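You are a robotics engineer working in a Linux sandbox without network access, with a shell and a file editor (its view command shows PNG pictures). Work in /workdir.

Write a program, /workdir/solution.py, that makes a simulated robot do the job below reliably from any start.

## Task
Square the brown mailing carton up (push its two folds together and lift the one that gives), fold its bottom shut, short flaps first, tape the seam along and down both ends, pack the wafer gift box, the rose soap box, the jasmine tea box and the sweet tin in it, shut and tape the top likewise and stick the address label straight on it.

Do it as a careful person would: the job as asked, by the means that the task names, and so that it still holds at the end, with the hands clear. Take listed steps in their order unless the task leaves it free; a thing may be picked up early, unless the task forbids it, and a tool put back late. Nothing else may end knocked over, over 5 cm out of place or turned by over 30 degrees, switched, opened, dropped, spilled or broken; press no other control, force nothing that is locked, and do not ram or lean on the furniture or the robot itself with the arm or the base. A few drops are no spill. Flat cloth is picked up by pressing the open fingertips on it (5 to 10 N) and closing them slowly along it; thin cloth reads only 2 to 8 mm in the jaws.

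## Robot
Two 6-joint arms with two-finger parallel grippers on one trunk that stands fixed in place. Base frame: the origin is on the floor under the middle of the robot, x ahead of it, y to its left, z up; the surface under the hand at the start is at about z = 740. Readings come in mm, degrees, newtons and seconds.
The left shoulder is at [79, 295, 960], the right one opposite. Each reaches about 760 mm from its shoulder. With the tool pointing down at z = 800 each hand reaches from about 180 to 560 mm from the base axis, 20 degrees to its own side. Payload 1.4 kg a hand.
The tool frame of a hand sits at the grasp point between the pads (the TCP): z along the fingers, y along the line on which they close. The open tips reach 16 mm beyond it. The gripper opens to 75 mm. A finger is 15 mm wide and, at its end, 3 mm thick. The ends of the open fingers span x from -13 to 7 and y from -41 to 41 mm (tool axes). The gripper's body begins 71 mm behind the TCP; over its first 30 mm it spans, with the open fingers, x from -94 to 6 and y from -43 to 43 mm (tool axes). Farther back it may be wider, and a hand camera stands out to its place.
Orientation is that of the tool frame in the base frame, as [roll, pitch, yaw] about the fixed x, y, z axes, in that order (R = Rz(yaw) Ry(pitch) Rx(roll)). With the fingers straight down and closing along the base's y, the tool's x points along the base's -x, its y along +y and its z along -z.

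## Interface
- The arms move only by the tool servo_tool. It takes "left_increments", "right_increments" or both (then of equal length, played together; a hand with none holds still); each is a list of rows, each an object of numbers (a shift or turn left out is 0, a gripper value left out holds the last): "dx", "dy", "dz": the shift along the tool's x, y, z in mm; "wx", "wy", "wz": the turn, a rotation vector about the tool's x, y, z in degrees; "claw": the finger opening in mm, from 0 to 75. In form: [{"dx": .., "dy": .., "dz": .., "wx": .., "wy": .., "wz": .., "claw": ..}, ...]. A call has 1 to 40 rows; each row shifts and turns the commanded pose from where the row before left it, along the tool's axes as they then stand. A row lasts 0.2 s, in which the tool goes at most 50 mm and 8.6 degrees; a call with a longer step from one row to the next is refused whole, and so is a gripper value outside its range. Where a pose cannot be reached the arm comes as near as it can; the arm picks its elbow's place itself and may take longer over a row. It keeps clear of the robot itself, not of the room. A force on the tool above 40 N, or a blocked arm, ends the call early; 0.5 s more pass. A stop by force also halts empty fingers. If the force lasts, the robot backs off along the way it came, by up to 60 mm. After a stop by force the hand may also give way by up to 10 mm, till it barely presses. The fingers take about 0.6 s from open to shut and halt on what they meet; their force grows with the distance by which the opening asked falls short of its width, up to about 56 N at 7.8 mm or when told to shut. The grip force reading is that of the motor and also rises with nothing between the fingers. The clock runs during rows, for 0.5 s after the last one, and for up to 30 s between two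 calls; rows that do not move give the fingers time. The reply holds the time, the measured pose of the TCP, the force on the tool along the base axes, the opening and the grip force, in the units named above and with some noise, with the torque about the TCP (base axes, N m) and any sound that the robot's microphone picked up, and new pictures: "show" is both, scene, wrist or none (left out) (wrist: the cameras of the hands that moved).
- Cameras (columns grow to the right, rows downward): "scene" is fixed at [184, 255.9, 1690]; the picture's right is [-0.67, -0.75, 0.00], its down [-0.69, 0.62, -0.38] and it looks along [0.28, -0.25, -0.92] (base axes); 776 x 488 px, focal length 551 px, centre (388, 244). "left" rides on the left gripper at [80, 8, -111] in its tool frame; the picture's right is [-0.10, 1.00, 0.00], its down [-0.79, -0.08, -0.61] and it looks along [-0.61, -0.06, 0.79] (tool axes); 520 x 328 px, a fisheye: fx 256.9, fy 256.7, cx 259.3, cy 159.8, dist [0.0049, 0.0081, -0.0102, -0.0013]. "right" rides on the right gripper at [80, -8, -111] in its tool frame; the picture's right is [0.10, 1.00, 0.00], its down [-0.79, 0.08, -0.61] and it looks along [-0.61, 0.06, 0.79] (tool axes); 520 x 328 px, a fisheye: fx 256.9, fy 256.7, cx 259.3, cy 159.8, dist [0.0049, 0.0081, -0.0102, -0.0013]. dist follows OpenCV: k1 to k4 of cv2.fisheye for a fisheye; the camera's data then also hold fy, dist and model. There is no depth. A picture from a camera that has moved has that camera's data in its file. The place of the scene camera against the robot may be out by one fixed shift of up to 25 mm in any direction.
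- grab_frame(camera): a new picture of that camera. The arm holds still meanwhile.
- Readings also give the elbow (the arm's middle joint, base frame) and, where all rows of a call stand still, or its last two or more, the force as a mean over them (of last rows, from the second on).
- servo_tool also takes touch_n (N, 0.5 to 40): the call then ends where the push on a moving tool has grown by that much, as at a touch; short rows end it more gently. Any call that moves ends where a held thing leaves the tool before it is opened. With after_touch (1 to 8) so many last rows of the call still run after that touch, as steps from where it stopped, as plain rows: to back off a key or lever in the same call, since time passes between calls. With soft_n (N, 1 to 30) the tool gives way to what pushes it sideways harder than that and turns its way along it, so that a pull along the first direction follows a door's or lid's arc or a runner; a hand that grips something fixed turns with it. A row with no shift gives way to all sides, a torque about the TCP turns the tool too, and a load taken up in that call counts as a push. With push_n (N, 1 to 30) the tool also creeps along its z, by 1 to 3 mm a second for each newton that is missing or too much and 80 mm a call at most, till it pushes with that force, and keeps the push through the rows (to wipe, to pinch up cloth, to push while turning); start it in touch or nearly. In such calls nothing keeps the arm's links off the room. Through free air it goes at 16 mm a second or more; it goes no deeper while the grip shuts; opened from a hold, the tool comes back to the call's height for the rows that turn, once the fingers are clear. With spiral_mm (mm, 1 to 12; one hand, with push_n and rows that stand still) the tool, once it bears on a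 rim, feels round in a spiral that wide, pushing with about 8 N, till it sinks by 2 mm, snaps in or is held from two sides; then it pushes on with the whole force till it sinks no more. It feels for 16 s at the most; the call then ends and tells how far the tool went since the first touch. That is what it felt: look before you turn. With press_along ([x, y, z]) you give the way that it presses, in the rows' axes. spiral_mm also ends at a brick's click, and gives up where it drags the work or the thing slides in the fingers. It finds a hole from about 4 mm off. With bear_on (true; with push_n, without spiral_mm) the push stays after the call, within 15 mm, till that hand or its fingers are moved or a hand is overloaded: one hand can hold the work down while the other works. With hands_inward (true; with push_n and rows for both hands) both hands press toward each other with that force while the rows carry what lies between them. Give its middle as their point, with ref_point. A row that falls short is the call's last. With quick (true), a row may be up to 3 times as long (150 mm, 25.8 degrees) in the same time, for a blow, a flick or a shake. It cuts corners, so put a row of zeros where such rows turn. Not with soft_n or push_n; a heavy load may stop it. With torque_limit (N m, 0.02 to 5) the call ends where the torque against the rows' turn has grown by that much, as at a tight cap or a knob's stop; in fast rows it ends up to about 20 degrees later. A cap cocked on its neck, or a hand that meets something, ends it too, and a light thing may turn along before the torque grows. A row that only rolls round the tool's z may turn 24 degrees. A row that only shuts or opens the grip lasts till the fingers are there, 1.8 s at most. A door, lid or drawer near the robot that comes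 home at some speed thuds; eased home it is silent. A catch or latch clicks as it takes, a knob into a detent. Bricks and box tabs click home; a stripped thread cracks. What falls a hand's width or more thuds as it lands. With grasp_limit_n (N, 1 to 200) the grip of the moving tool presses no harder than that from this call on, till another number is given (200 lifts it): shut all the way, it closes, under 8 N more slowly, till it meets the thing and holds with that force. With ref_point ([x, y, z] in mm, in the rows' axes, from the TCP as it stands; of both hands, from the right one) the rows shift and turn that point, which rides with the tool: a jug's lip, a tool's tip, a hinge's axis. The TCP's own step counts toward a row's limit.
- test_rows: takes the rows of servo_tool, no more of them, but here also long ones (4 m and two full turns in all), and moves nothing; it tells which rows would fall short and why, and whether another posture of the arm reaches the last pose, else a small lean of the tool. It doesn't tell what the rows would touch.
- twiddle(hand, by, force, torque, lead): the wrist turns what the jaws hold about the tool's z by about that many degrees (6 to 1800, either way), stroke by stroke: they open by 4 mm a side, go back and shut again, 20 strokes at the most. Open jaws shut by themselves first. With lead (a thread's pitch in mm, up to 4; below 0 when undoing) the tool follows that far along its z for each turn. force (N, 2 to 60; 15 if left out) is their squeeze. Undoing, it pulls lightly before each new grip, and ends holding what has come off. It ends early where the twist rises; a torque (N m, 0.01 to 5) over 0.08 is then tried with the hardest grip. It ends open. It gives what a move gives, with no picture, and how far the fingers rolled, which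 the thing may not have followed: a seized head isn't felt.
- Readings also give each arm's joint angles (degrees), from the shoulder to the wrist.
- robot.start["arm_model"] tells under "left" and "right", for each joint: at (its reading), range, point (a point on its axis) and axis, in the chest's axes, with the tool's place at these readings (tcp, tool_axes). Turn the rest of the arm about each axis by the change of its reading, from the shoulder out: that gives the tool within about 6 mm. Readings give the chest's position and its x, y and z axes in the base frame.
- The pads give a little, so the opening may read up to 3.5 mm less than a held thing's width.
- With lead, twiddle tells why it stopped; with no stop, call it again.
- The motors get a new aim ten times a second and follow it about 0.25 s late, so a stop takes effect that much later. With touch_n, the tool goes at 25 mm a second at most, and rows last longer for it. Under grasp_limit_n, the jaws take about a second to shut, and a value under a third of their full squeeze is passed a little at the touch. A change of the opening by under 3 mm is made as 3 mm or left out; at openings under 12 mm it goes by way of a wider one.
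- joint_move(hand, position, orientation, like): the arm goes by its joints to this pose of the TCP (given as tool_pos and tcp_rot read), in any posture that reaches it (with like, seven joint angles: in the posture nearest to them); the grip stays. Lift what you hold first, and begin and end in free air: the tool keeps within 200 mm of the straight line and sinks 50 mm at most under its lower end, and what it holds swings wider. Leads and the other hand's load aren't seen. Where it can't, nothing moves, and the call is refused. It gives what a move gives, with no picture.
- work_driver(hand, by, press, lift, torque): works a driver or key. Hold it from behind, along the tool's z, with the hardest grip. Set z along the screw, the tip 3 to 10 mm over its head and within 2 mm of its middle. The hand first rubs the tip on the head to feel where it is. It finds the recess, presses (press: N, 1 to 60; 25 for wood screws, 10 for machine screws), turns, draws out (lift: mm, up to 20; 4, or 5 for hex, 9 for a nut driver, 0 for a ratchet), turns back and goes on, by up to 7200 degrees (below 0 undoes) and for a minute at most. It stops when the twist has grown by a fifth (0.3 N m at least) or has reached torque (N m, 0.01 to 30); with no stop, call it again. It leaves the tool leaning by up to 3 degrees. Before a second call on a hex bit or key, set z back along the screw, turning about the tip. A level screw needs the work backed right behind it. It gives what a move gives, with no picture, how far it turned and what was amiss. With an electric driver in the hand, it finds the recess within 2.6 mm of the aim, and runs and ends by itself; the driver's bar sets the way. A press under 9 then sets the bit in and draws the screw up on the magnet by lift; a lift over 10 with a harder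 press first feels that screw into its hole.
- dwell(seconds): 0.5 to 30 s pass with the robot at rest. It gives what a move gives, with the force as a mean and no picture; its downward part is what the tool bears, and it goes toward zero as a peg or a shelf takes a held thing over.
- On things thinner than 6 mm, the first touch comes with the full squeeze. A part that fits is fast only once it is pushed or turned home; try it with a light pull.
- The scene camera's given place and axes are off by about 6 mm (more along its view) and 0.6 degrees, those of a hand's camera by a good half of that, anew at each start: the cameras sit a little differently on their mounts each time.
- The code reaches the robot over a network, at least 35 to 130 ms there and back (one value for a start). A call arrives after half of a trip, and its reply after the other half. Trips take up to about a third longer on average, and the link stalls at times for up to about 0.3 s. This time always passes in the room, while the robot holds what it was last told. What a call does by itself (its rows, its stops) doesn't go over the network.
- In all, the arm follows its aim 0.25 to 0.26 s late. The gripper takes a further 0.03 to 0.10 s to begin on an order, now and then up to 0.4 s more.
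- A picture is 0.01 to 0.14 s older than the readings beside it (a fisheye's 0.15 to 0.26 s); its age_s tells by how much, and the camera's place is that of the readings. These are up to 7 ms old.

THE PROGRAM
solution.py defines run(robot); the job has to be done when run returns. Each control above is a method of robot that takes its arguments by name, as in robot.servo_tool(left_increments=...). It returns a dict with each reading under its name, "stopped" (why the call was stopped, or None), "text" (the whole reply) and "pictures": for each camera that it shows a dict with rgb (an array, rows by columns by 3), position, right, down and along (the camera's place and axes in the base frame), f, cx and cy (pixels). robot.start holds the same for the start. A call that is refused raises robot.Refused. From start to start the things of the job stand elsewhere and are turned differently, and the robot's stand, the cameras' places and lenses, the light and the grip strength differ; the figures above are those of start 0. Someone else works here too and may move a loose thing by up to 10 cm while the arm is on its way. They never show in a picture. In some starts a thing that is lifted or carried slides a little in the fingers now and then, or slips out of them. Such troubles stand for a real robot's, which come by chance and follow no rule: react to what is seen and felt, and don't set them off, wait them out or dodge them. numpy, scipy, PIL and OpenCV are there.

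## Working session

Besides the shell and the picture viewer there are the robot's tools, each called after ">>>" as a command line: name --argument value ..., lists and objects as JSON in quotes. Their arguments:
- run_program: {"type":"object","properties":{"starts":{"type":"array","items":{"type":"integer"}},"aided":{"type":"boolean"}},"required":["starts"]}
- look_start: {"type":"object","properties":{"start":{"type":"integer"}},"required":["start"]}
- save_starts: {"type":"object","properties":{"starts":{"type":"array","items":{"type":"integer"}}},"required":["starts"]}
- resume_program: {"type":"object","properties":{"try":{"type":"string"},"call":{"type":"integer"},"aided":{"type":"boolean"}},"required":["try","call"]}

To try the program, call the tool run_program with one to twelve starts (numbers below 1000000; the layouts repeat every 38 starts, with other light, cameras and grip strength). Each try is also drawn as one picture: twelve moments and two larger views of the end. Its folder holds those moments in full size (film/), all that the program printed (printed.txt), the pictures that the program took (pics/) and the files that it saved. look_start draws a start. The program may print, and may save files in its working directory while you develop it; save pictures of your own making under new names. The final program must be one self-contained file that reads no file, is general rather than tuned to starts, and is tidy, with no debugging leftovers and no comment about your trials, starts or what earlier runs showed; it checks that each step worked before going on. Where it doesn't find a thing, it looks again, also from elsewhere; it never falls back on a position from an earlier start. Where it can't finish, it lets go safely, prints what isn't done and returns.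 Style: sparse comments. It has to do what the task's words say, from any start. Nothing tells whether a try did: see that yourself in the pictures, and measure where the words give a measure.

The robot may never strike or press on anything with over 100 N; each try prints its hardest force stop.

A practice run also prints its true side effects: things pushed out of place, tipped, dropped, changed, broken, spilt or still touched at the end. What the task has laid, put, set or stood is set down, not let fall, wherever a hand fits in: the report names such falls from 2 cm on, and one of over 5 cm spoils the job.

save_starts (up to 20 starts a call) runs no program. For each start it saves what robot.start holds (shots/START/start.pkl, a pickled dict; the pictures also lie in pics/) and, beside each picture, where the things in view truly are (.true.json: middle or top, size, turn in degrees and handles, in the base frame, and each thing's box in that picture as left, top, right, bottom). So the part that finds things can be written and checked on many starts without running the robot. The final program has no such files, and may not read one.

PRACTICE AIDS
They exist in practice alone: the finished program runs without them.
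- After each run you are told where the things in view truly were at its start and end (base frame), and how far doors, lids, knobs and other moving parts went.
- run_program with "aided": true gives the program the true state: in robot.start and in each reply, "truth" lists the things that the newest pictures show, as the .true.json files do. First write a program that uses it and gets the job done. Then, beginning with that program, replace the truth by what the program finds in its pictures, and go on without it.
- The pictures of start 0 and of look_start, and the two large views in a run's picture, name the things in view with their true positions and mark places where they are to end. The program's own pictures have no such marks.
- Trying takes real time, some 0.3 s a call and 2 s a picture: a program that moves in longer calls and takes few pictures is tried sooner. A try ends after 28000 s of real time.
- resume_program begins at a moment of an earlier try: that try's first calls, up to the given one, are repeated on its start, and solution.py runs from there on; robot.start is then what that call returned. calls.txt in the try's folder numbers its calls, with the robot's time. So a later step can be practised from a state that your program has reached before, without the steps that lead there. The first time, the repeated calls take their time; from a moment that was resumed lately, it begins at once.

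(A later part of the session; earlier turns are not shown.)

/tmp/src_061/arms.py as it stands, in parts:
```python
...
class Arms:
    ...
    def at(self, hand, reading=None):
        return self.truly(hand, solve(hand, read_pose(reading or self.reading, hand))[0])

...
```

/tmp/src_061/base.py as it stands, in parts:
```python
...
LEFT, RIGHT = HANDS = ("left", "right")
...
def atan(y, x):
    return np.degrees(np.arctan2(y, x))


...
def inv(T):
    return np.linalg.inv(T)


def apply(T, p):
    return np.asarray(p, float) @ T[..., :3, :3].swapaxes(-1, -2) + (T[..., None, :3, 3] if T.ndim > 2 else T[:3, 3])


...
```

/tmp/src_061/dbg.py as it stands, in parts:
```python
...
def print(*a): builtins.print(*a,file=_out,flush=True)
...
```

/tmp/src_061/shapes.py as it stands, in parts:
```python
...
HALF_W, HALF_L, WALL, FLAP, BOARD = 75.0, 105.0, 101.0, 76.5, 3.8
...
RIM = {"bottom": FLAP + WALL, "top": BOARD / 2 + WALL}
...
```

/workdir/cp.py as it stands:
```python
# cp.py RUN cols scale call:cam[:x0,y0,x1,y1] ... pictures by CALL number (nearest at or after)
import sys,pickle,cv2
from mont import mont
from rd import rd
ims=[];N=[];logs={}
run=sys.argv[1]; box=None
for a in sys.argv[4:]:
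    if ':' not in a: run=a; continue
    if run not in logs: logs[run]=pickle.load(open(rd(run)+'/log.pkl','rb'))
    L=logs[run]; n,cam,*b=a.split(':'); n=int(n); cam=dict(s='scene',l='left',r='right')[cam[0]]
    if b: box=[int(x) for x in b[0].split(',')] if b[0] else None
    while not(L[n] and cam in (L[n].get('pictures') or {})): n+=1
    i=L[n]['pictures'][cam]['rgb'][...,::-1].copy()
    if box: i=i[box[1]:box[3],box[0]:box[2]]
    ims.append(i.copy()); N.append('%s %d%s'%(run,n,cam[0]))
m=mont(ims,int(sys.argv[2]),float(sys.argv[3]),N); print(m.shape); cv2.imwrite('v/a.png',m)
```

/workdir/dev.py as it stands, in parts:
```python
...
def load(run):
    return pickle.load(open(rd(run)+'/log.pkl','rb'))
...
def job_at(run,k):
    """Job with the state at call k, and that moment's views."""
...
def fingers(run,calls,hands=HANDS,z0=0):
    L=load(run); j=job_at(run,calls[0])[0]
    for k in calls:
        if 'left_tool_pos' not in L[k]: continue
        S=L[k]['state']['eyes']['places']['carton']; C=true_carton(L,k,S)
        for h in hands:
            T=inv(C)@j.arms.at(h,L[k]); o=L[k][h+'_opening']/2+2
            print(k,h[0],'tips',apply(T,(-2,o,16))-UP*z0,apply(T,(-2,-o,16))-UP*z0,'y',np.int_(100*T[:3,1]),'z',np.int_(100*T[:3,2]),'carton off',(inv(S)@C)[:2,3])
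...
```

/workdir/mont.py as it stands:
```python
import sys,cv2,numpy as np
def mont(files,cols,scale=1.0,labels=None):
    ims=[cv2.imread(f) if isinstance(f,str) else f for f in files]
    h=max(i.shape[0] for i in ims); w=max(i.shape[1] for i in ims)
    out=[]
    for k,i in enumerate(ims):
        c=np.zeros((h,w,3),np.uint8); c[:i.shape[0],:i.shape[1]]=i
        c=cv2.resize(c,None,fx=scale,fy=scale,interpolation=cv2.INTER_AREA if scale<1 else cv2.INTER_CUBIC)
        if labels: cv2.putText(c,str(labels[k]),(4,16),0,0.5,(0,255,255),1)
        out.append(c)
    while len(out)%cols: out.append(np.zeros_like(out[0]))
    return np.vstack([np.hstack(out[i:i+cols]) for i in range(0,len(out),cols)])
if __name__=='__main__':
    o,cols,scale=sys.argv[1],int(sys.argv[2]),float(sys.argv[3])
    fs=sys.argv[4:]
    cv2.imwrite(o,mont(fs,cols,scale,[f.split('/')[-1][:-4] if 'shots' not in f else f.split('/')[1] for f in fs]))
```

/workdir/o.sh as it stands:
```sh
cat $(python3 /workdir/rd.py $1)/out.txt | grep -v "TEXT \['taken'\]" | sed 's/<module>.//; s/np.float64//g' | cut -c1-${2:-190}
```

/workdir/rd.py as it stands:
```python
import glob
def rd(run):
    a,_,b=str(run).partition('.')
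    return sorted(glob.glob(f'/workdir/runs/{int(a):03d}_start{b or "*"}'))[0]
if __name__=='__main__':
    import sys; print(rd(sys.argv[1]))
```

```bash
cd /workdir; sed -n '/^def wind_up/,/^def [a-z_]*(.*never/p' src/base.py | head -50; cat src/dbg.py
```

```text
def wind_up(hand, q, force, at):
    """How far the soft joints must be led for the tool to exert a force at one of its points."""
    T, places, turns = chain(hand, q)
    point = T[..., :3, 3] + T[..., :3, :3] @ np.asarray(at, float)
    return (turns * np.cross(point[..., None, :] - places, np.asarray(force, float))).sum(-1) / STIFFNESS


def pressing(hand, T, force, at=(-2, 0, 14)):
    q = solve(hand, T)[0]
    return chain(hand, q + wind_up(hand, q, force, at))[0]


def read_pose(reply, hand):
    R = Rotation.from_euler("xyz", reply[hand + "_tcp_rot"], degrees=True).as_matrix()
    return pose(reply[hand + "_tool_pos"], R)

import pickle,builtins,base64,traceback,time,copy
_out=open('out.txt','w')
def print(*a): builtins.print(*a,file=_out,flush=True)
np.set_printoptions(precision=1,suppress=True,linewidth=170)
STATE=None
TRUTH={}
def short(n): return n.replace('brown mailing carton','c')
class Proxy:
    def __init__(s,r):
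        s.r=r; s.start=r.start; s.Refused=r.Refused; s.log=[]; s.job=None; s.quiet=False
    def snap(s):
        j=s.job
        if j is None: return None
        return copy.deepcopy({n:{k:v for k,v in o.__dict__.items() if k not in('robot','room','arms','eyes','reading','shapes','doubts','take_stock','glance','survey')} for n,o in parts(j).items()}|dict(lies={n:LIES[n].index(j.eyes.shapes[n]) for n in LIES},doubts=[n for n in LIES if len(j.eyes.doubts.get(n) or ())>1],shape=(j.eyes.shapes['carton'].made,j.eyes.shapes['carton'].angles) if 'carton' in j.eyes.shapes else None))
    def note(s,r):
        s.log.append(dict(r))
        if r.get('pictures') and r.get('truth'):
            f={short(t['name']):t for t in r['truth']}; TRUTH.update(f)
            for t in f.values(): t['call']=len(s.log)-1
            print('    T',' '.join('%s=%d'%(''.join(w[0] for w in n.split()[1:]),t['now']) for n,t in sorted(f.items()) if 'now' in t),*['%s %s %s %s;'%(n[:8],np.int_(t.get('centre',t.get('top'))),t.get('yaw'),t.get('tilt','')) for n,t in f.items() if n in WATCH])
    def __getattr__(s,name):
        def call(**k):
            if s.log and s.log[-1] is not None: s.log[-1].setdefault('state',s.snap())
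            r=getattr(s.r,name)(**k)
            if name=='servo_tool':
                st=[f.name for f in traceback.extract_stack() if f.name not in('call','send','move','go','run','main','<lambda>','attempt')][-2:]
                for h in HANDS:
                    if h+'_increments' in k:
                        print('#%d'%len(s.log),'/'.join(st),h[0],'t',r['t'],np.int_(np.round(r[h+'_tool_pos'])),'e',np.int_(np.round(vec(*r[h+'_tool_pos'])-s.job.arms.aim[h][:3,3])),'F',vec(*(r.get(h+'_mean force') or r[h+'_contact_force'])),'op',r[h+'_opening'])
            extra=[l[:220] for l in r['text'].split('\n') if l and not l.startswith(('left_','right_','chest','t:','left joints','right joints','stops so far')) and 'png' not in l]
            if extra: print('  TEXT',extra)
            s.note(r); gun_report(s.job,r)
            return r
        return call
WATCH=['c inside']
def parts(j): return dict(job=j,**{n:getattr(j,n) for n in('arms','room','eyes') if hasattr(j,n)})
def mark(name):
    P.log[-1]['state']=P.snap(); print('=== %s at call %d%s'%(name,len(P.log)-1,'' if 't' in P.log[-1] else ' (no readings)'))
def pic(*cams):
    for c in cams: P.grab_frame(camera=c)
def run(robot):
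    global P
    P=Proxy(robot)
    st=pickle.loads(base64.b64decode(STATE)) if STATE else None
    if st: P.log=[None]*st['n']; P.start=dict(st['reading'],**robot.start); TRUTH.update(st['truth'])
    P.note(P.start)
    j=P.job=Job(P)
    if st:
        for n,o in parts(j).items(): o.__dict__.update(st['state'].get(n,{}))
        j.eyes.shapes.update({n:LIES[n][i] for n,i in st['state'].get('lies',{}).items()}); j.eyes.doubts.update({n:LIES[n] for n in LIES if n in st['state'].get('doubts',()) or n not in j.eyes.places})
        if st['state'].get('shape'):
            (a,k),an=st['state']['shape']; j.eyes.shapes['carton']=carton_shape(*a,**k); j.eyes.shapes['carton'].angles=an
    try: main(j)
    except Exception: print(traceback.format_exc()[-1500:])
    finally:
        mark('end'); pickle.dump(P.log,open('log.pkl','wb'))
VERB=[False]; LOUD=[]
_ease=Arms.ease
def ease(s,hand,poses,skip=(),opening=None,other=True):
    v=_ease(s,hand,poses,skip,opening,other)
    if VERB[0] and np.ndim(v)==0:
        q,sp=solve(hand,np.reshape(poses,(-1,4,4))); k=int(np.argmin(sp)); b=s.balls(hand,q,opening)
        G={n:np.min([block_gap(x,b[0])-b[1] for x in S],0) for n,S in s.room.solids.items() if n not in skip and S}
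        n=min(G,key=lambda n:G[n].min())
        print('      ease %s %.0f: spare %.0f at %d %s; %s %.0f at %s; other %.0f'%(hand,v,sp[k],k,np.int_(q[k]),n,G[n].min(),np.int_(np.unravel_index(G[n].argmin(),G[n].shape)),balls_gap(b,s.balls(OTHER[hand])).min() if other else 999))
    return v
Arms.ease=ease
_choose=choose
def choose(options,rate,what,enough=6):
    t=time.time(); R=[]
    def r(o): R.append((rate(o),o)); return R[-1][0]
    VERB[0]=what in LOUD
    try: return _choose(options,r,what,enough)
    finally:
        sc,ch=max(R,key=lambda p:p[0],default=(-99,None))
        f=lambda c:'T(%d,%d,%d,%d)'%(*c[:3,3],heading(c)) if isinstance(c,np.ndarray) and c.shape==(4,4) else '('+' '.join(map(f,c))+')' if isinstance(c,(tuple,list)) else str(c)
        print('   chose',what,'%.1f'%sc,f(ch)[:100],'(%d, %.1fs)'%(len(R),time.time()-t))
        if sc<0 and R: VERB[0]=True; rate(ch)
        VERB[0]=False
CS=[None]; _cs=carton_shape
def carton_shape(*a,**k): s=_cs(*a,**k); s.made=(a,k); return s
def steps(j,upto=99,limit=4):
    n=0
    for i,(w,f,*a) in enumerate(j.steps()[:upto]):
        k=0
        while getattr(j,'done',0)<=i:
            try:
                if f(*a): j.done=i+1
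            except (Trouble,P.Refused) as t:
                mark('TROUBLE in %s: %s [%s]'%(f.__name__,t,'/'.join(x.name for x in traceback.extract_tb(t.__traceback__)[2:] if x.name not in('go','move','send')))); n+=1
                if n>=limit: return
                j.let_go()
            k+=1; mark('%d %s %s %s'%(i,f.__name__,a,'done' if getattr(j,'done',0)>i else 'round'))
            if k>8: return print('TROUBLE: too many rounds')
def gun_report(j,r):
    ld=j.arms.load[RIGHT]
    if not ld or ld['name']!='gun' or 'carton' not in j.eyes.places: return
    S=j.eyes.places['carton']; G=j.arms.at(RIGHT,r if 'left_tool_pos' in r else None)@inv(ld['grip'])
    def d(G):
        L=inv(S)@G; h=-L[:3,0]
        return '%s a %.0f side %.0f twist %.0f'%(apply(L,ROLLER),atan(h[2],h[1]),np.degrees(np.arcsin(h[0])),np.degrees(np.arcsin(L[0,1])))
    t=[t for t in r.get('truth') or [] if t['name']=='red tape gun' and r.get('pictures')]
    s=''
    if t:
        t=t[0]
        def res(w):
            R=turned(w)@G[:3,:3]
            return [*(R@vec(-93,-17.3,0)+t['centre']-t['handles'][0]),1.5*np.hypot(R[0,0],R[1,0])*wrap(heading(R)-t['yaw']),1.5*(np.degrees(np.arccos(np.clip(R[2,2],-1,1)))-t.get('tilt',0)),*(0.15*w)]
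        s='| true '+d(pose(t['centre'],turned(least_squares(res,np.zeros(3)+.1).x)@G[:3,:3])@pose((0,0,-29)))
    if G[2,3]>TABLE+70 and (s or 'left_tool_pos' in r): print('      gun',d(G),s)
```

```bash
cd /workdir && for d in runs/058_* runs/061_*; do echo $d $(awk '/fold the long/{f=1} f&&/^    T/{print; exit} f&&/fold_long r/{l=$0} END{print l}' $d/out.txt | cut -c1-100); done; python3 cp.py 62.27 3 2 100:scene:330,130,570,340 62.18 89:scene:330,130,570,340 62.29 88:scene:330,130,570,340; cat > /tmp/e.py <<'EOF'
from dev import *
fingers('62.27',[89,95,97,98,99],z0=RIM['bottom'])
fingers('62.9',[88,94,96,97,98],z0=RIM['bottom'])
fingers('62.29',[77,83,85,86,87],z0=RIM['bottom'])
EOF
python3 - < /tmp/e.py
```

```text
runs/058_start18 T bbf=0 bw=91 fbf=0 ftf=0 lbf=94 ltf=1 lw=88 rbf=99 rw=88 wafer gi [659 250 757] -124.0 0; c ins #74 steps/fold_long r t 151.7 [389 -58 925] e [0 8 7] F [-1.9 -1.4 0.2] op 75.0
runs/058_start27 T bbf=0 bw=92 fbf=0 ftf=0 lbf=93 lw=87 rbf=99 rtf=0 rw=87 wafer gi [608 229 757] 62.0 0; c insid #83 steps/fold_long r t 155.3 [364 -56 930] e [-5 9 11] F [-1.9 -0.7 1.5] op 75.0
runs/058_start29 T bbf=0 bw=91 fbf=0 ftf=0 lbf=92 lw=88 rbf=98 rtf=0 rw=88 wafer gi [689 221 757] -36.0 0; c insi #75 steps/fold_long r t 150.7 [371 -64 925] e [4 3 6] F [ 0. -0.2 2.3] op 75.1
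runs/058_start32 T bbf=0 bw=92 fbf=0 ftf=1 lbf=93 lw=88 rbf=99 rtf=0 rw=88 wafer gi [616 277 757] -63.0 0; c insi #83 steps/fold_long r t 160.2 [368 -67 923] e [ 1 -1 5] F [-0.7 0.4 4.1] op 75.0
runs/058_start5 T bbf=0 bw=92 fbf=0 ftf=1 lbf=94 lw=87 rbf=100 rtf=0 rw=87 wafer gi [289 255 757] -162.0 0; c in #97 steps/fold_long r t 181.6 [363 -59 927] e [-3 10 9] F [-3. -0.6 1.4] op 75.0
runs/058_start6 T bbf=0 bw=91 fbf=1 ftf=0 lbf=94 lw=88 rbf=99 rtf=0 rw=88 wafer gi [629 241 757] 99.0 0; c insid #85 steps/fold_long r t 165.1 [366 -48 932] e [-1 18 13] F [1.1 1.8 2.6] op 74.9
runs/061_start0 T bbf=61 bw=91 fbf=90 ftf=0 lbf=90 ltf=0 lw=88 rbf=90 rw=88 wafer gi [612 263 757] 159.0 0; c in #107 seal/fold_long r t 198.7 [381 -57 940] e [ 7 21 36] F [-0.2 -0.3 8.2] op 29.7
runs/061_start1 T bbf=60 bw=89 fbf=90 ftf=2 lbf=90 ltf=1 lw=90 rbf=90 rw=90 wafer gi [701 30 757] 104.0 0; c in #97 seal/fold_long r t 183.4 [374 -61 940] e [ 1 19 36] F [ 0.2 -0.2 8.8] op 29.6
runs/061_start18 T bbf=61 bw=91 fbf=90 ftf=2 lbf=90 ltf=0 lw=88 rbf=90 rw=88 wafer gi [659 250 757] -124.0 0; c i #96 seal/fold_long r t 192.5 [402 -60 938] e [ 6 20 35] F [0.6 0.7 8.4] op 29.5
runs/061_start27 T bbf=60 bw=92 fbf=90 ftf=0 lbf=90 ltf=1 lw=88 rbf=90 rw=88 wafer gi [608 229 757] 62.0 0; c ins #97 seal/fold_long r t 183.5 [374 -56 943] e [ 2 21 39] F [0.5 0.1 8.1] op 29.6
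runs/061_start35 T bbf=61 bw=91 fbf=90 ftf=0 lbf=90 ltf=1 lw=88 rbf=90 rw=88 wafer gi [528 251 757] 78.0 0; c ins #86 seal/fold_long r t 170.6 [382 -56 936] e [ 8 23 31] F [ 0.3 -0.9 9. ] op 29.7
runs/061_start6 T bbf=61 bw=91 fbf=90 ftf=0 lbf=89 ltf=0 lw=88 rbf=89 rw=88 wafer gi [629 241 757] 99.0 0; c ins #114 seal/fold_long r t 208.0 [375 -57 944] e [ 2 22 40] F [-1.6 0.5 7.4] op 29.5
(420, 1440, 3)
89 l tips [84.5 82.8 60.3] [77.9 82.9 60.3] y [99  0  0] z [ -1 -89 -45] carton off [-4.9 -0.2]
89 r tips [-214.3 -270.5   63.9] [-238.2 -340.4   36.7] y [30 88 34] z [ 10  32 -93] carton off [-4.9 -0.2]
95 l tips [11.7 72.3 43.3] [ 7.8 72.5 37.2] y [53 -2 84] z [ 29 -93 -21] carton off [20.1  8.2]
95 r tips [-51.6  36.9  97.6] [-59.  -41.6  97.5] y [ 9 99  0] z [ 41  -3 -90] carton off [20.1  8.2]
97 l tips [11.7 72.3 43.2] [ 7.9 72.5 37.1] y [53 -2 84] z [ 29 -93 -21] carton off [20.1  8.2]
97 r tips [-122.5   38.9   53.1] [-70.8  34.1  67.3] y [-96   8 -26] z [ 24  74 -62] carton off [20.1  8.2]
98 l tips [11.8 72.3 43.2] [ 7.9 72.5 37.1] y [53 -2 84] z [ 29 -93 -21] carton off [20.1  8.2]
98 r tips [-105.3   37.2   57. ] [-72.6  34.1  65.5] y [-96   9 -24] z [ 23  74 -62] carton off [20.1  8.2]
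99 l tips [28.2 82.  34. ] [24.9 82.1 28.3] y [50 -1 86] z [ 35 -90 -22] carton off [20.1  8.2]
99 r tips [-75.2  34.   22.6] [-40.8  30.6  29.2] y [-97   9 -18] z [ 19  74 -63] carton off [20.1  8.2]
88 l tips [82.5 86.9 59.1] [75.8 86.9 59.2] y [99  0  0] z [  0 -89 -44] carton off [-3.1 -1.9]
88 r tips [-223.  -265.2   61.5] [-248.7 -334.8   34.8] y [32 88 33] z [ 10  32 -94] carton off [-3.1 -1.9]
94 l tips [13.9 79.5 31.9] [10.5 79.8 26.2] y [51 -4 85] z [ 32 -91 -23] carton off [18.9  2.9]
94 r tips [-48.7  40.   94.1] [-54.4 -38.6  94.2] y [ 7 99  0] z [ 41  -3 -91] carton off [18.9  2.9]
96 l tips [13.8 79.8 31.8] [10.4 80.1 26.1] y [51 -4 85] z [ 32 -91 -23] carton off [18.9  2.9]
96 r tips [-121.1   40.2   54.6] [-69.5  36.2  68.7] y [-96   7 -26] z [ 22  74 -62] carton off [18.9  2.9]
97 l tips [13.8 79.8 31.8] [10.4 80.1 26.1] y [51 -4 85] z [ 32 -91 -23] carton off [18.9  2.9]
97 r tips [-103.4   39.7   56.4] [-70.8  37.4  64.8] y [-96   6 -25] z [ 21  74 -62] carton off [18.9  2.9]
98 l tips [26.5 85.  32.5] [23.2 85.1 27. ] y [50 -1 86] z [ 37 -90 -22] carton off [18.9  2.9]
98 r tips [-76.3  38.1  23.9] [-41.6  35.5  29.9] y [-98   7 -17] z [ 16  75 -63] carton off [18.9  2.9]
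77 l tips [82.  78.4 57.6] [75.5 78.4 57.6] y [99  0  0] z [  0 -88 -45] carton off [-2.2  6.1]
77 r tips [-220.6 -275.5   61.4] [-245.4 -345.7   35.3] y [31 88 32] z [ 12  30 -94] carton off [-2.2  6.1]
83 l tips [29.  76.7 27.6] [25.7 76.8 22. ] y [51 -2 85] z [ 37 -89 -24] carton off [-0.6  7.6]
83 r tips [-30.4  32.6  95.4] [-32.5 -46.2  95.5] y [ 2 99  0] z [ 41  -1 -90] carton off [-0.6  7.6]
85 l tips [29.  76.6 27.5] [25.6 76.7 21.9] y [51 -2 85] z [ 37 -89 -24] carton off [-0.6  7.6]
85 r tips [-102.5   30.1   54.8] [-50.5  28.8  68.9] y [-96   2 -26] z [ 18  76 -62] carton off [-0.6  7.6]
86 l tips [29.  76.6 27.5] [25.6 76.7 21.9] y [51 -2 85] z [ 37 -89 -24] carton off [-0.6  7.6]
86 r tips [-82.5  29.5  57.4] [-49.8  28.7  66.1] y [-96   2 -25] z [ 18  75 -62] carton off [-0.6  7.6]
87 l tips [29.8 78.  28.9] [26.5 78.  23.4] y [51 -1 85] z [ 37 -89 -24] carton off [-0.6  7.6]
87 r tips [-41.9  27.6   6.4] [-9.  26.5 13.6] y [-97   3 -21] z [ 16  76 -62] carton off [-0.6  7.6]
```

View /workdir/v/a.png

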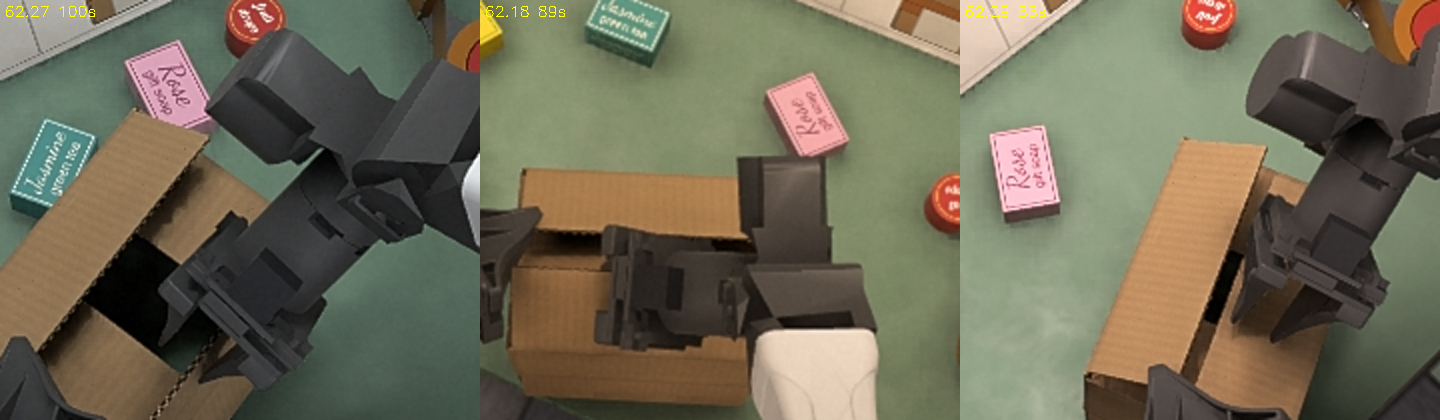

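```bash
cd /workdir && cat > /tmp/e.py <<'EOF'
from dev import *
for run,k in (('62.27',99),('62.9',98),('62.18',88),('62.0',109),('62.29',87),('62.6',118),('61.0',107),('61.1',97),('61.18',96),('61.27',97),('61.35',86),('61.6',114)):
    L=load(run); j=job_at(run,k)[0]; S=j.eyes.places['carton']
    def tip(h,k,y): return apply(inv(S)@j.arms.at(h,L[k]),(-2,y,16))
    sh=tip(LEFT,k,0)-tip(LEFT,k-1,0)
    p=tip(RIGHT,k,17)-(sh[0],0,RIM['bottom']); p0=tip(RIGHT,k-1,17)-(0,0,RIM['bottom'])
    f=[t['now'] for t in L[k+1]['truth'] if 'front bottom' in t['name']]
    print(run,'shift',sh,'tip0',p0,'tip',p,'angle %.0f'%atan(p[0]+HALF_W,p[2]),f)
EOF
python3 - < /tmp/e.py; sh o.sh 62.29 200 | awk '/fold the long/{n++} n==2{print; m++} m>30{exit}' | cut -c1-130 | grep -v travel
```

```text
62.27 shift [15.7 11.2 -9. ] tip0 [-88.3  35.4  57. ] tip [-73.1  35.1  22.7] angle 5 [0.9]
62.9 shift [12.4  6.   0.8] tip0 [-87.2  35.1  56.3] tip [-71.6  35.4  24. ] angle 8 [7.7]
62.18 shift [4.5 2.2 1.1] tip0 [-82.8  35.2  58.7] tip [-50.8  39.7  32.4] angle 37 [43.2]
62.0 shift [3.1 0.9 1.2] tip0 [-83.1  34.1  57.9] tip [-44.9  36.2  24.7] angle 51 [59.0]
62.29 shift [0.8 1.4 1.5] tip0 [-83.8  35.1  57.4] tip [-44.1  34.2   6.3] angle 78 [89.1]
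62.6 shift [2.  0.1 2.1] tip0 [-83.4  34.8  56.9] tip [-44.   34.1   4.5] angle 82 [90.3]
61.0 shift [-17.7  -1.7 -20.6] tip0 [-81.5  12.3  57.7] tip [-26.1  11.5   4.6] angle 85 [90.3]
61.1 shift [-17.5   0.8 -20.1] tip0 [-83.9  13.4  58.1] tip [-28.5  12.5   5.4] angle 83 [90.3]
61.18 shift [-18.8  -0.9 -18.9] tip0 [-82.6  12.5  57.9] tip [-24.3  11.3   6.9] angle 82 [90.3]
61.27 shift [-19.9  -1.3 -19.9] tip0 [-83.3  12.9  58.9] tip [-23.1  13.    6.4] angle 83 [90.3]
61.35 shift [-18.2  -0.8 -20.2] tip0 [-84.9  11.7  57.8] tip [-26.4  10.8   7.8] angle 81 [90.3]
61.6 shift [-18.   -0.5 -20. ] tip0 [-83.7  12.6  58.5] tip [-27.2  11.6   4.4] angle 85 [90.0]
   chose fold the long flaps 9.0 (63 0) (1, 0.0s)
#425 seal/fold_long l t 803.0 [448  68 903] e [-2  2 -3] F [-2.5  1.2  0.2] op 50.0
#426 fold_long/grip l t 804.2 [450  68 904] e [-1  2 -3] F [-1.6  1.  -0. ] op 2.5
#427 seal/fold_long l t 805.1 [449  68 904] e [-1  2 -3] F [-0.8  1.   0.2] op 2.5
#429 seal/fold_long r t 809.2 [366 -71 853] e [4 0 9] F [-2.1 -1.4  2.3] op 75.1
#430 seal/fold_long l t 812.3 [406  56 884] e [15 -9 34] F [ 0.7 -1.6  4.2] op 2.5
#431 seal/fold_long r t 813.7 [376 -69 952] e [ 3 -2 -4] F [-2.7 -1.8 -2. ] op 75.1
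#432 seal/fold_long l t 815.2 [395  52 872] e [12 -8 36] F [ 1.3 -1.3  3.6] op 2.5
#434 seal/fold_long r t 820.0 [332 -59 910] e [ 3  2 -2] F [-3.6  0.1 -0.7] op 50.0
#435 seal/fold_long r t 821.2 [340 -55 911] e [ 0  2 -4] F [-2.8 -0.7 -0.7] op 30.1
#436 seal/fold_long l t 826.1 [395  52 873] e [ 1  1 10] F [-0.9 -0.1  2.9] op 2.5
#436 seal/fold_long r t 826.1 [378 -43 859] e [12 22 30] F [-0.7 -1.   9.8] op 29.9
    T btf=90 bw=91 fbf=90 ftf=58 ltf=90 lw=88 rbf=89 rtf=90 rw=88 c inside [406 -48 748] -69.0 ;
#438 seal/fold_long l t 828.7 [377  48 860] e [ 53 -19  47] F [3.4 0.2 5.1] op 32.0
#439 seal/fold_long l t 832.4 [370  44 854] e [ 42 -36  50] F [ 0.4 -0.  12. ] op 42.1
    T btf=90 bw=91 ftf=90 ltf=90 lw=88 rtf=90 rw=88 c inside [406 -48 748] -69.0 ;
#441 seal/fold_long r t 836.4 [412 -52 856] e [15 23 38] F [ 0.5  0.1 11. ] op 25.9
    T btf=90 bw=91 ftf=90 ltf=90 lw=88 rtf=90 rw=88 c inside [406 -48 748] -69.0 ;
#443 seal/fold_long l t 840.8 [378  32 854] e [ 48 -40  57] F [-0.5  0.1 13.5] op 36.2
#444 seal/fold_long r t 843.2 [ 433 -111  926] e [ 0  3 -1] F [-3.6 -0.6 -1.2] op 25.9
    T btf=90 bw=91 ftf=90 ltf=90 lw=88 rtf=90 rw=88
    T btf=90 bw=91 ftf=90 ltf=90 lw=88 rtf=90 rw=88
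    T bbf=90 btf=90 bw=91 ftf=90 ltf=90 lw=88 rtf=90 rw=88
   gun [(105, 0.52, 35, 0), (105, 0.52, 35, 0), (104, 0.52, 35, 0)] [ 414 -453] 33 []
#449 take_gun/pick r t 852.9 [ 377 -488  806] e [-6 13 -6] F [-0.4  2.   1.2] op 56.3
#450 pick/settle r t 854.3 [ 377 -489  766] e [-6 11 -4] F [-1.3  2.   1.8] op 56.3
#451 pick/settle r t 855.4 [ 374 -486  764] e [-6 12 -5] F [ 0.9 -0.6  0. ] op 56.3
```

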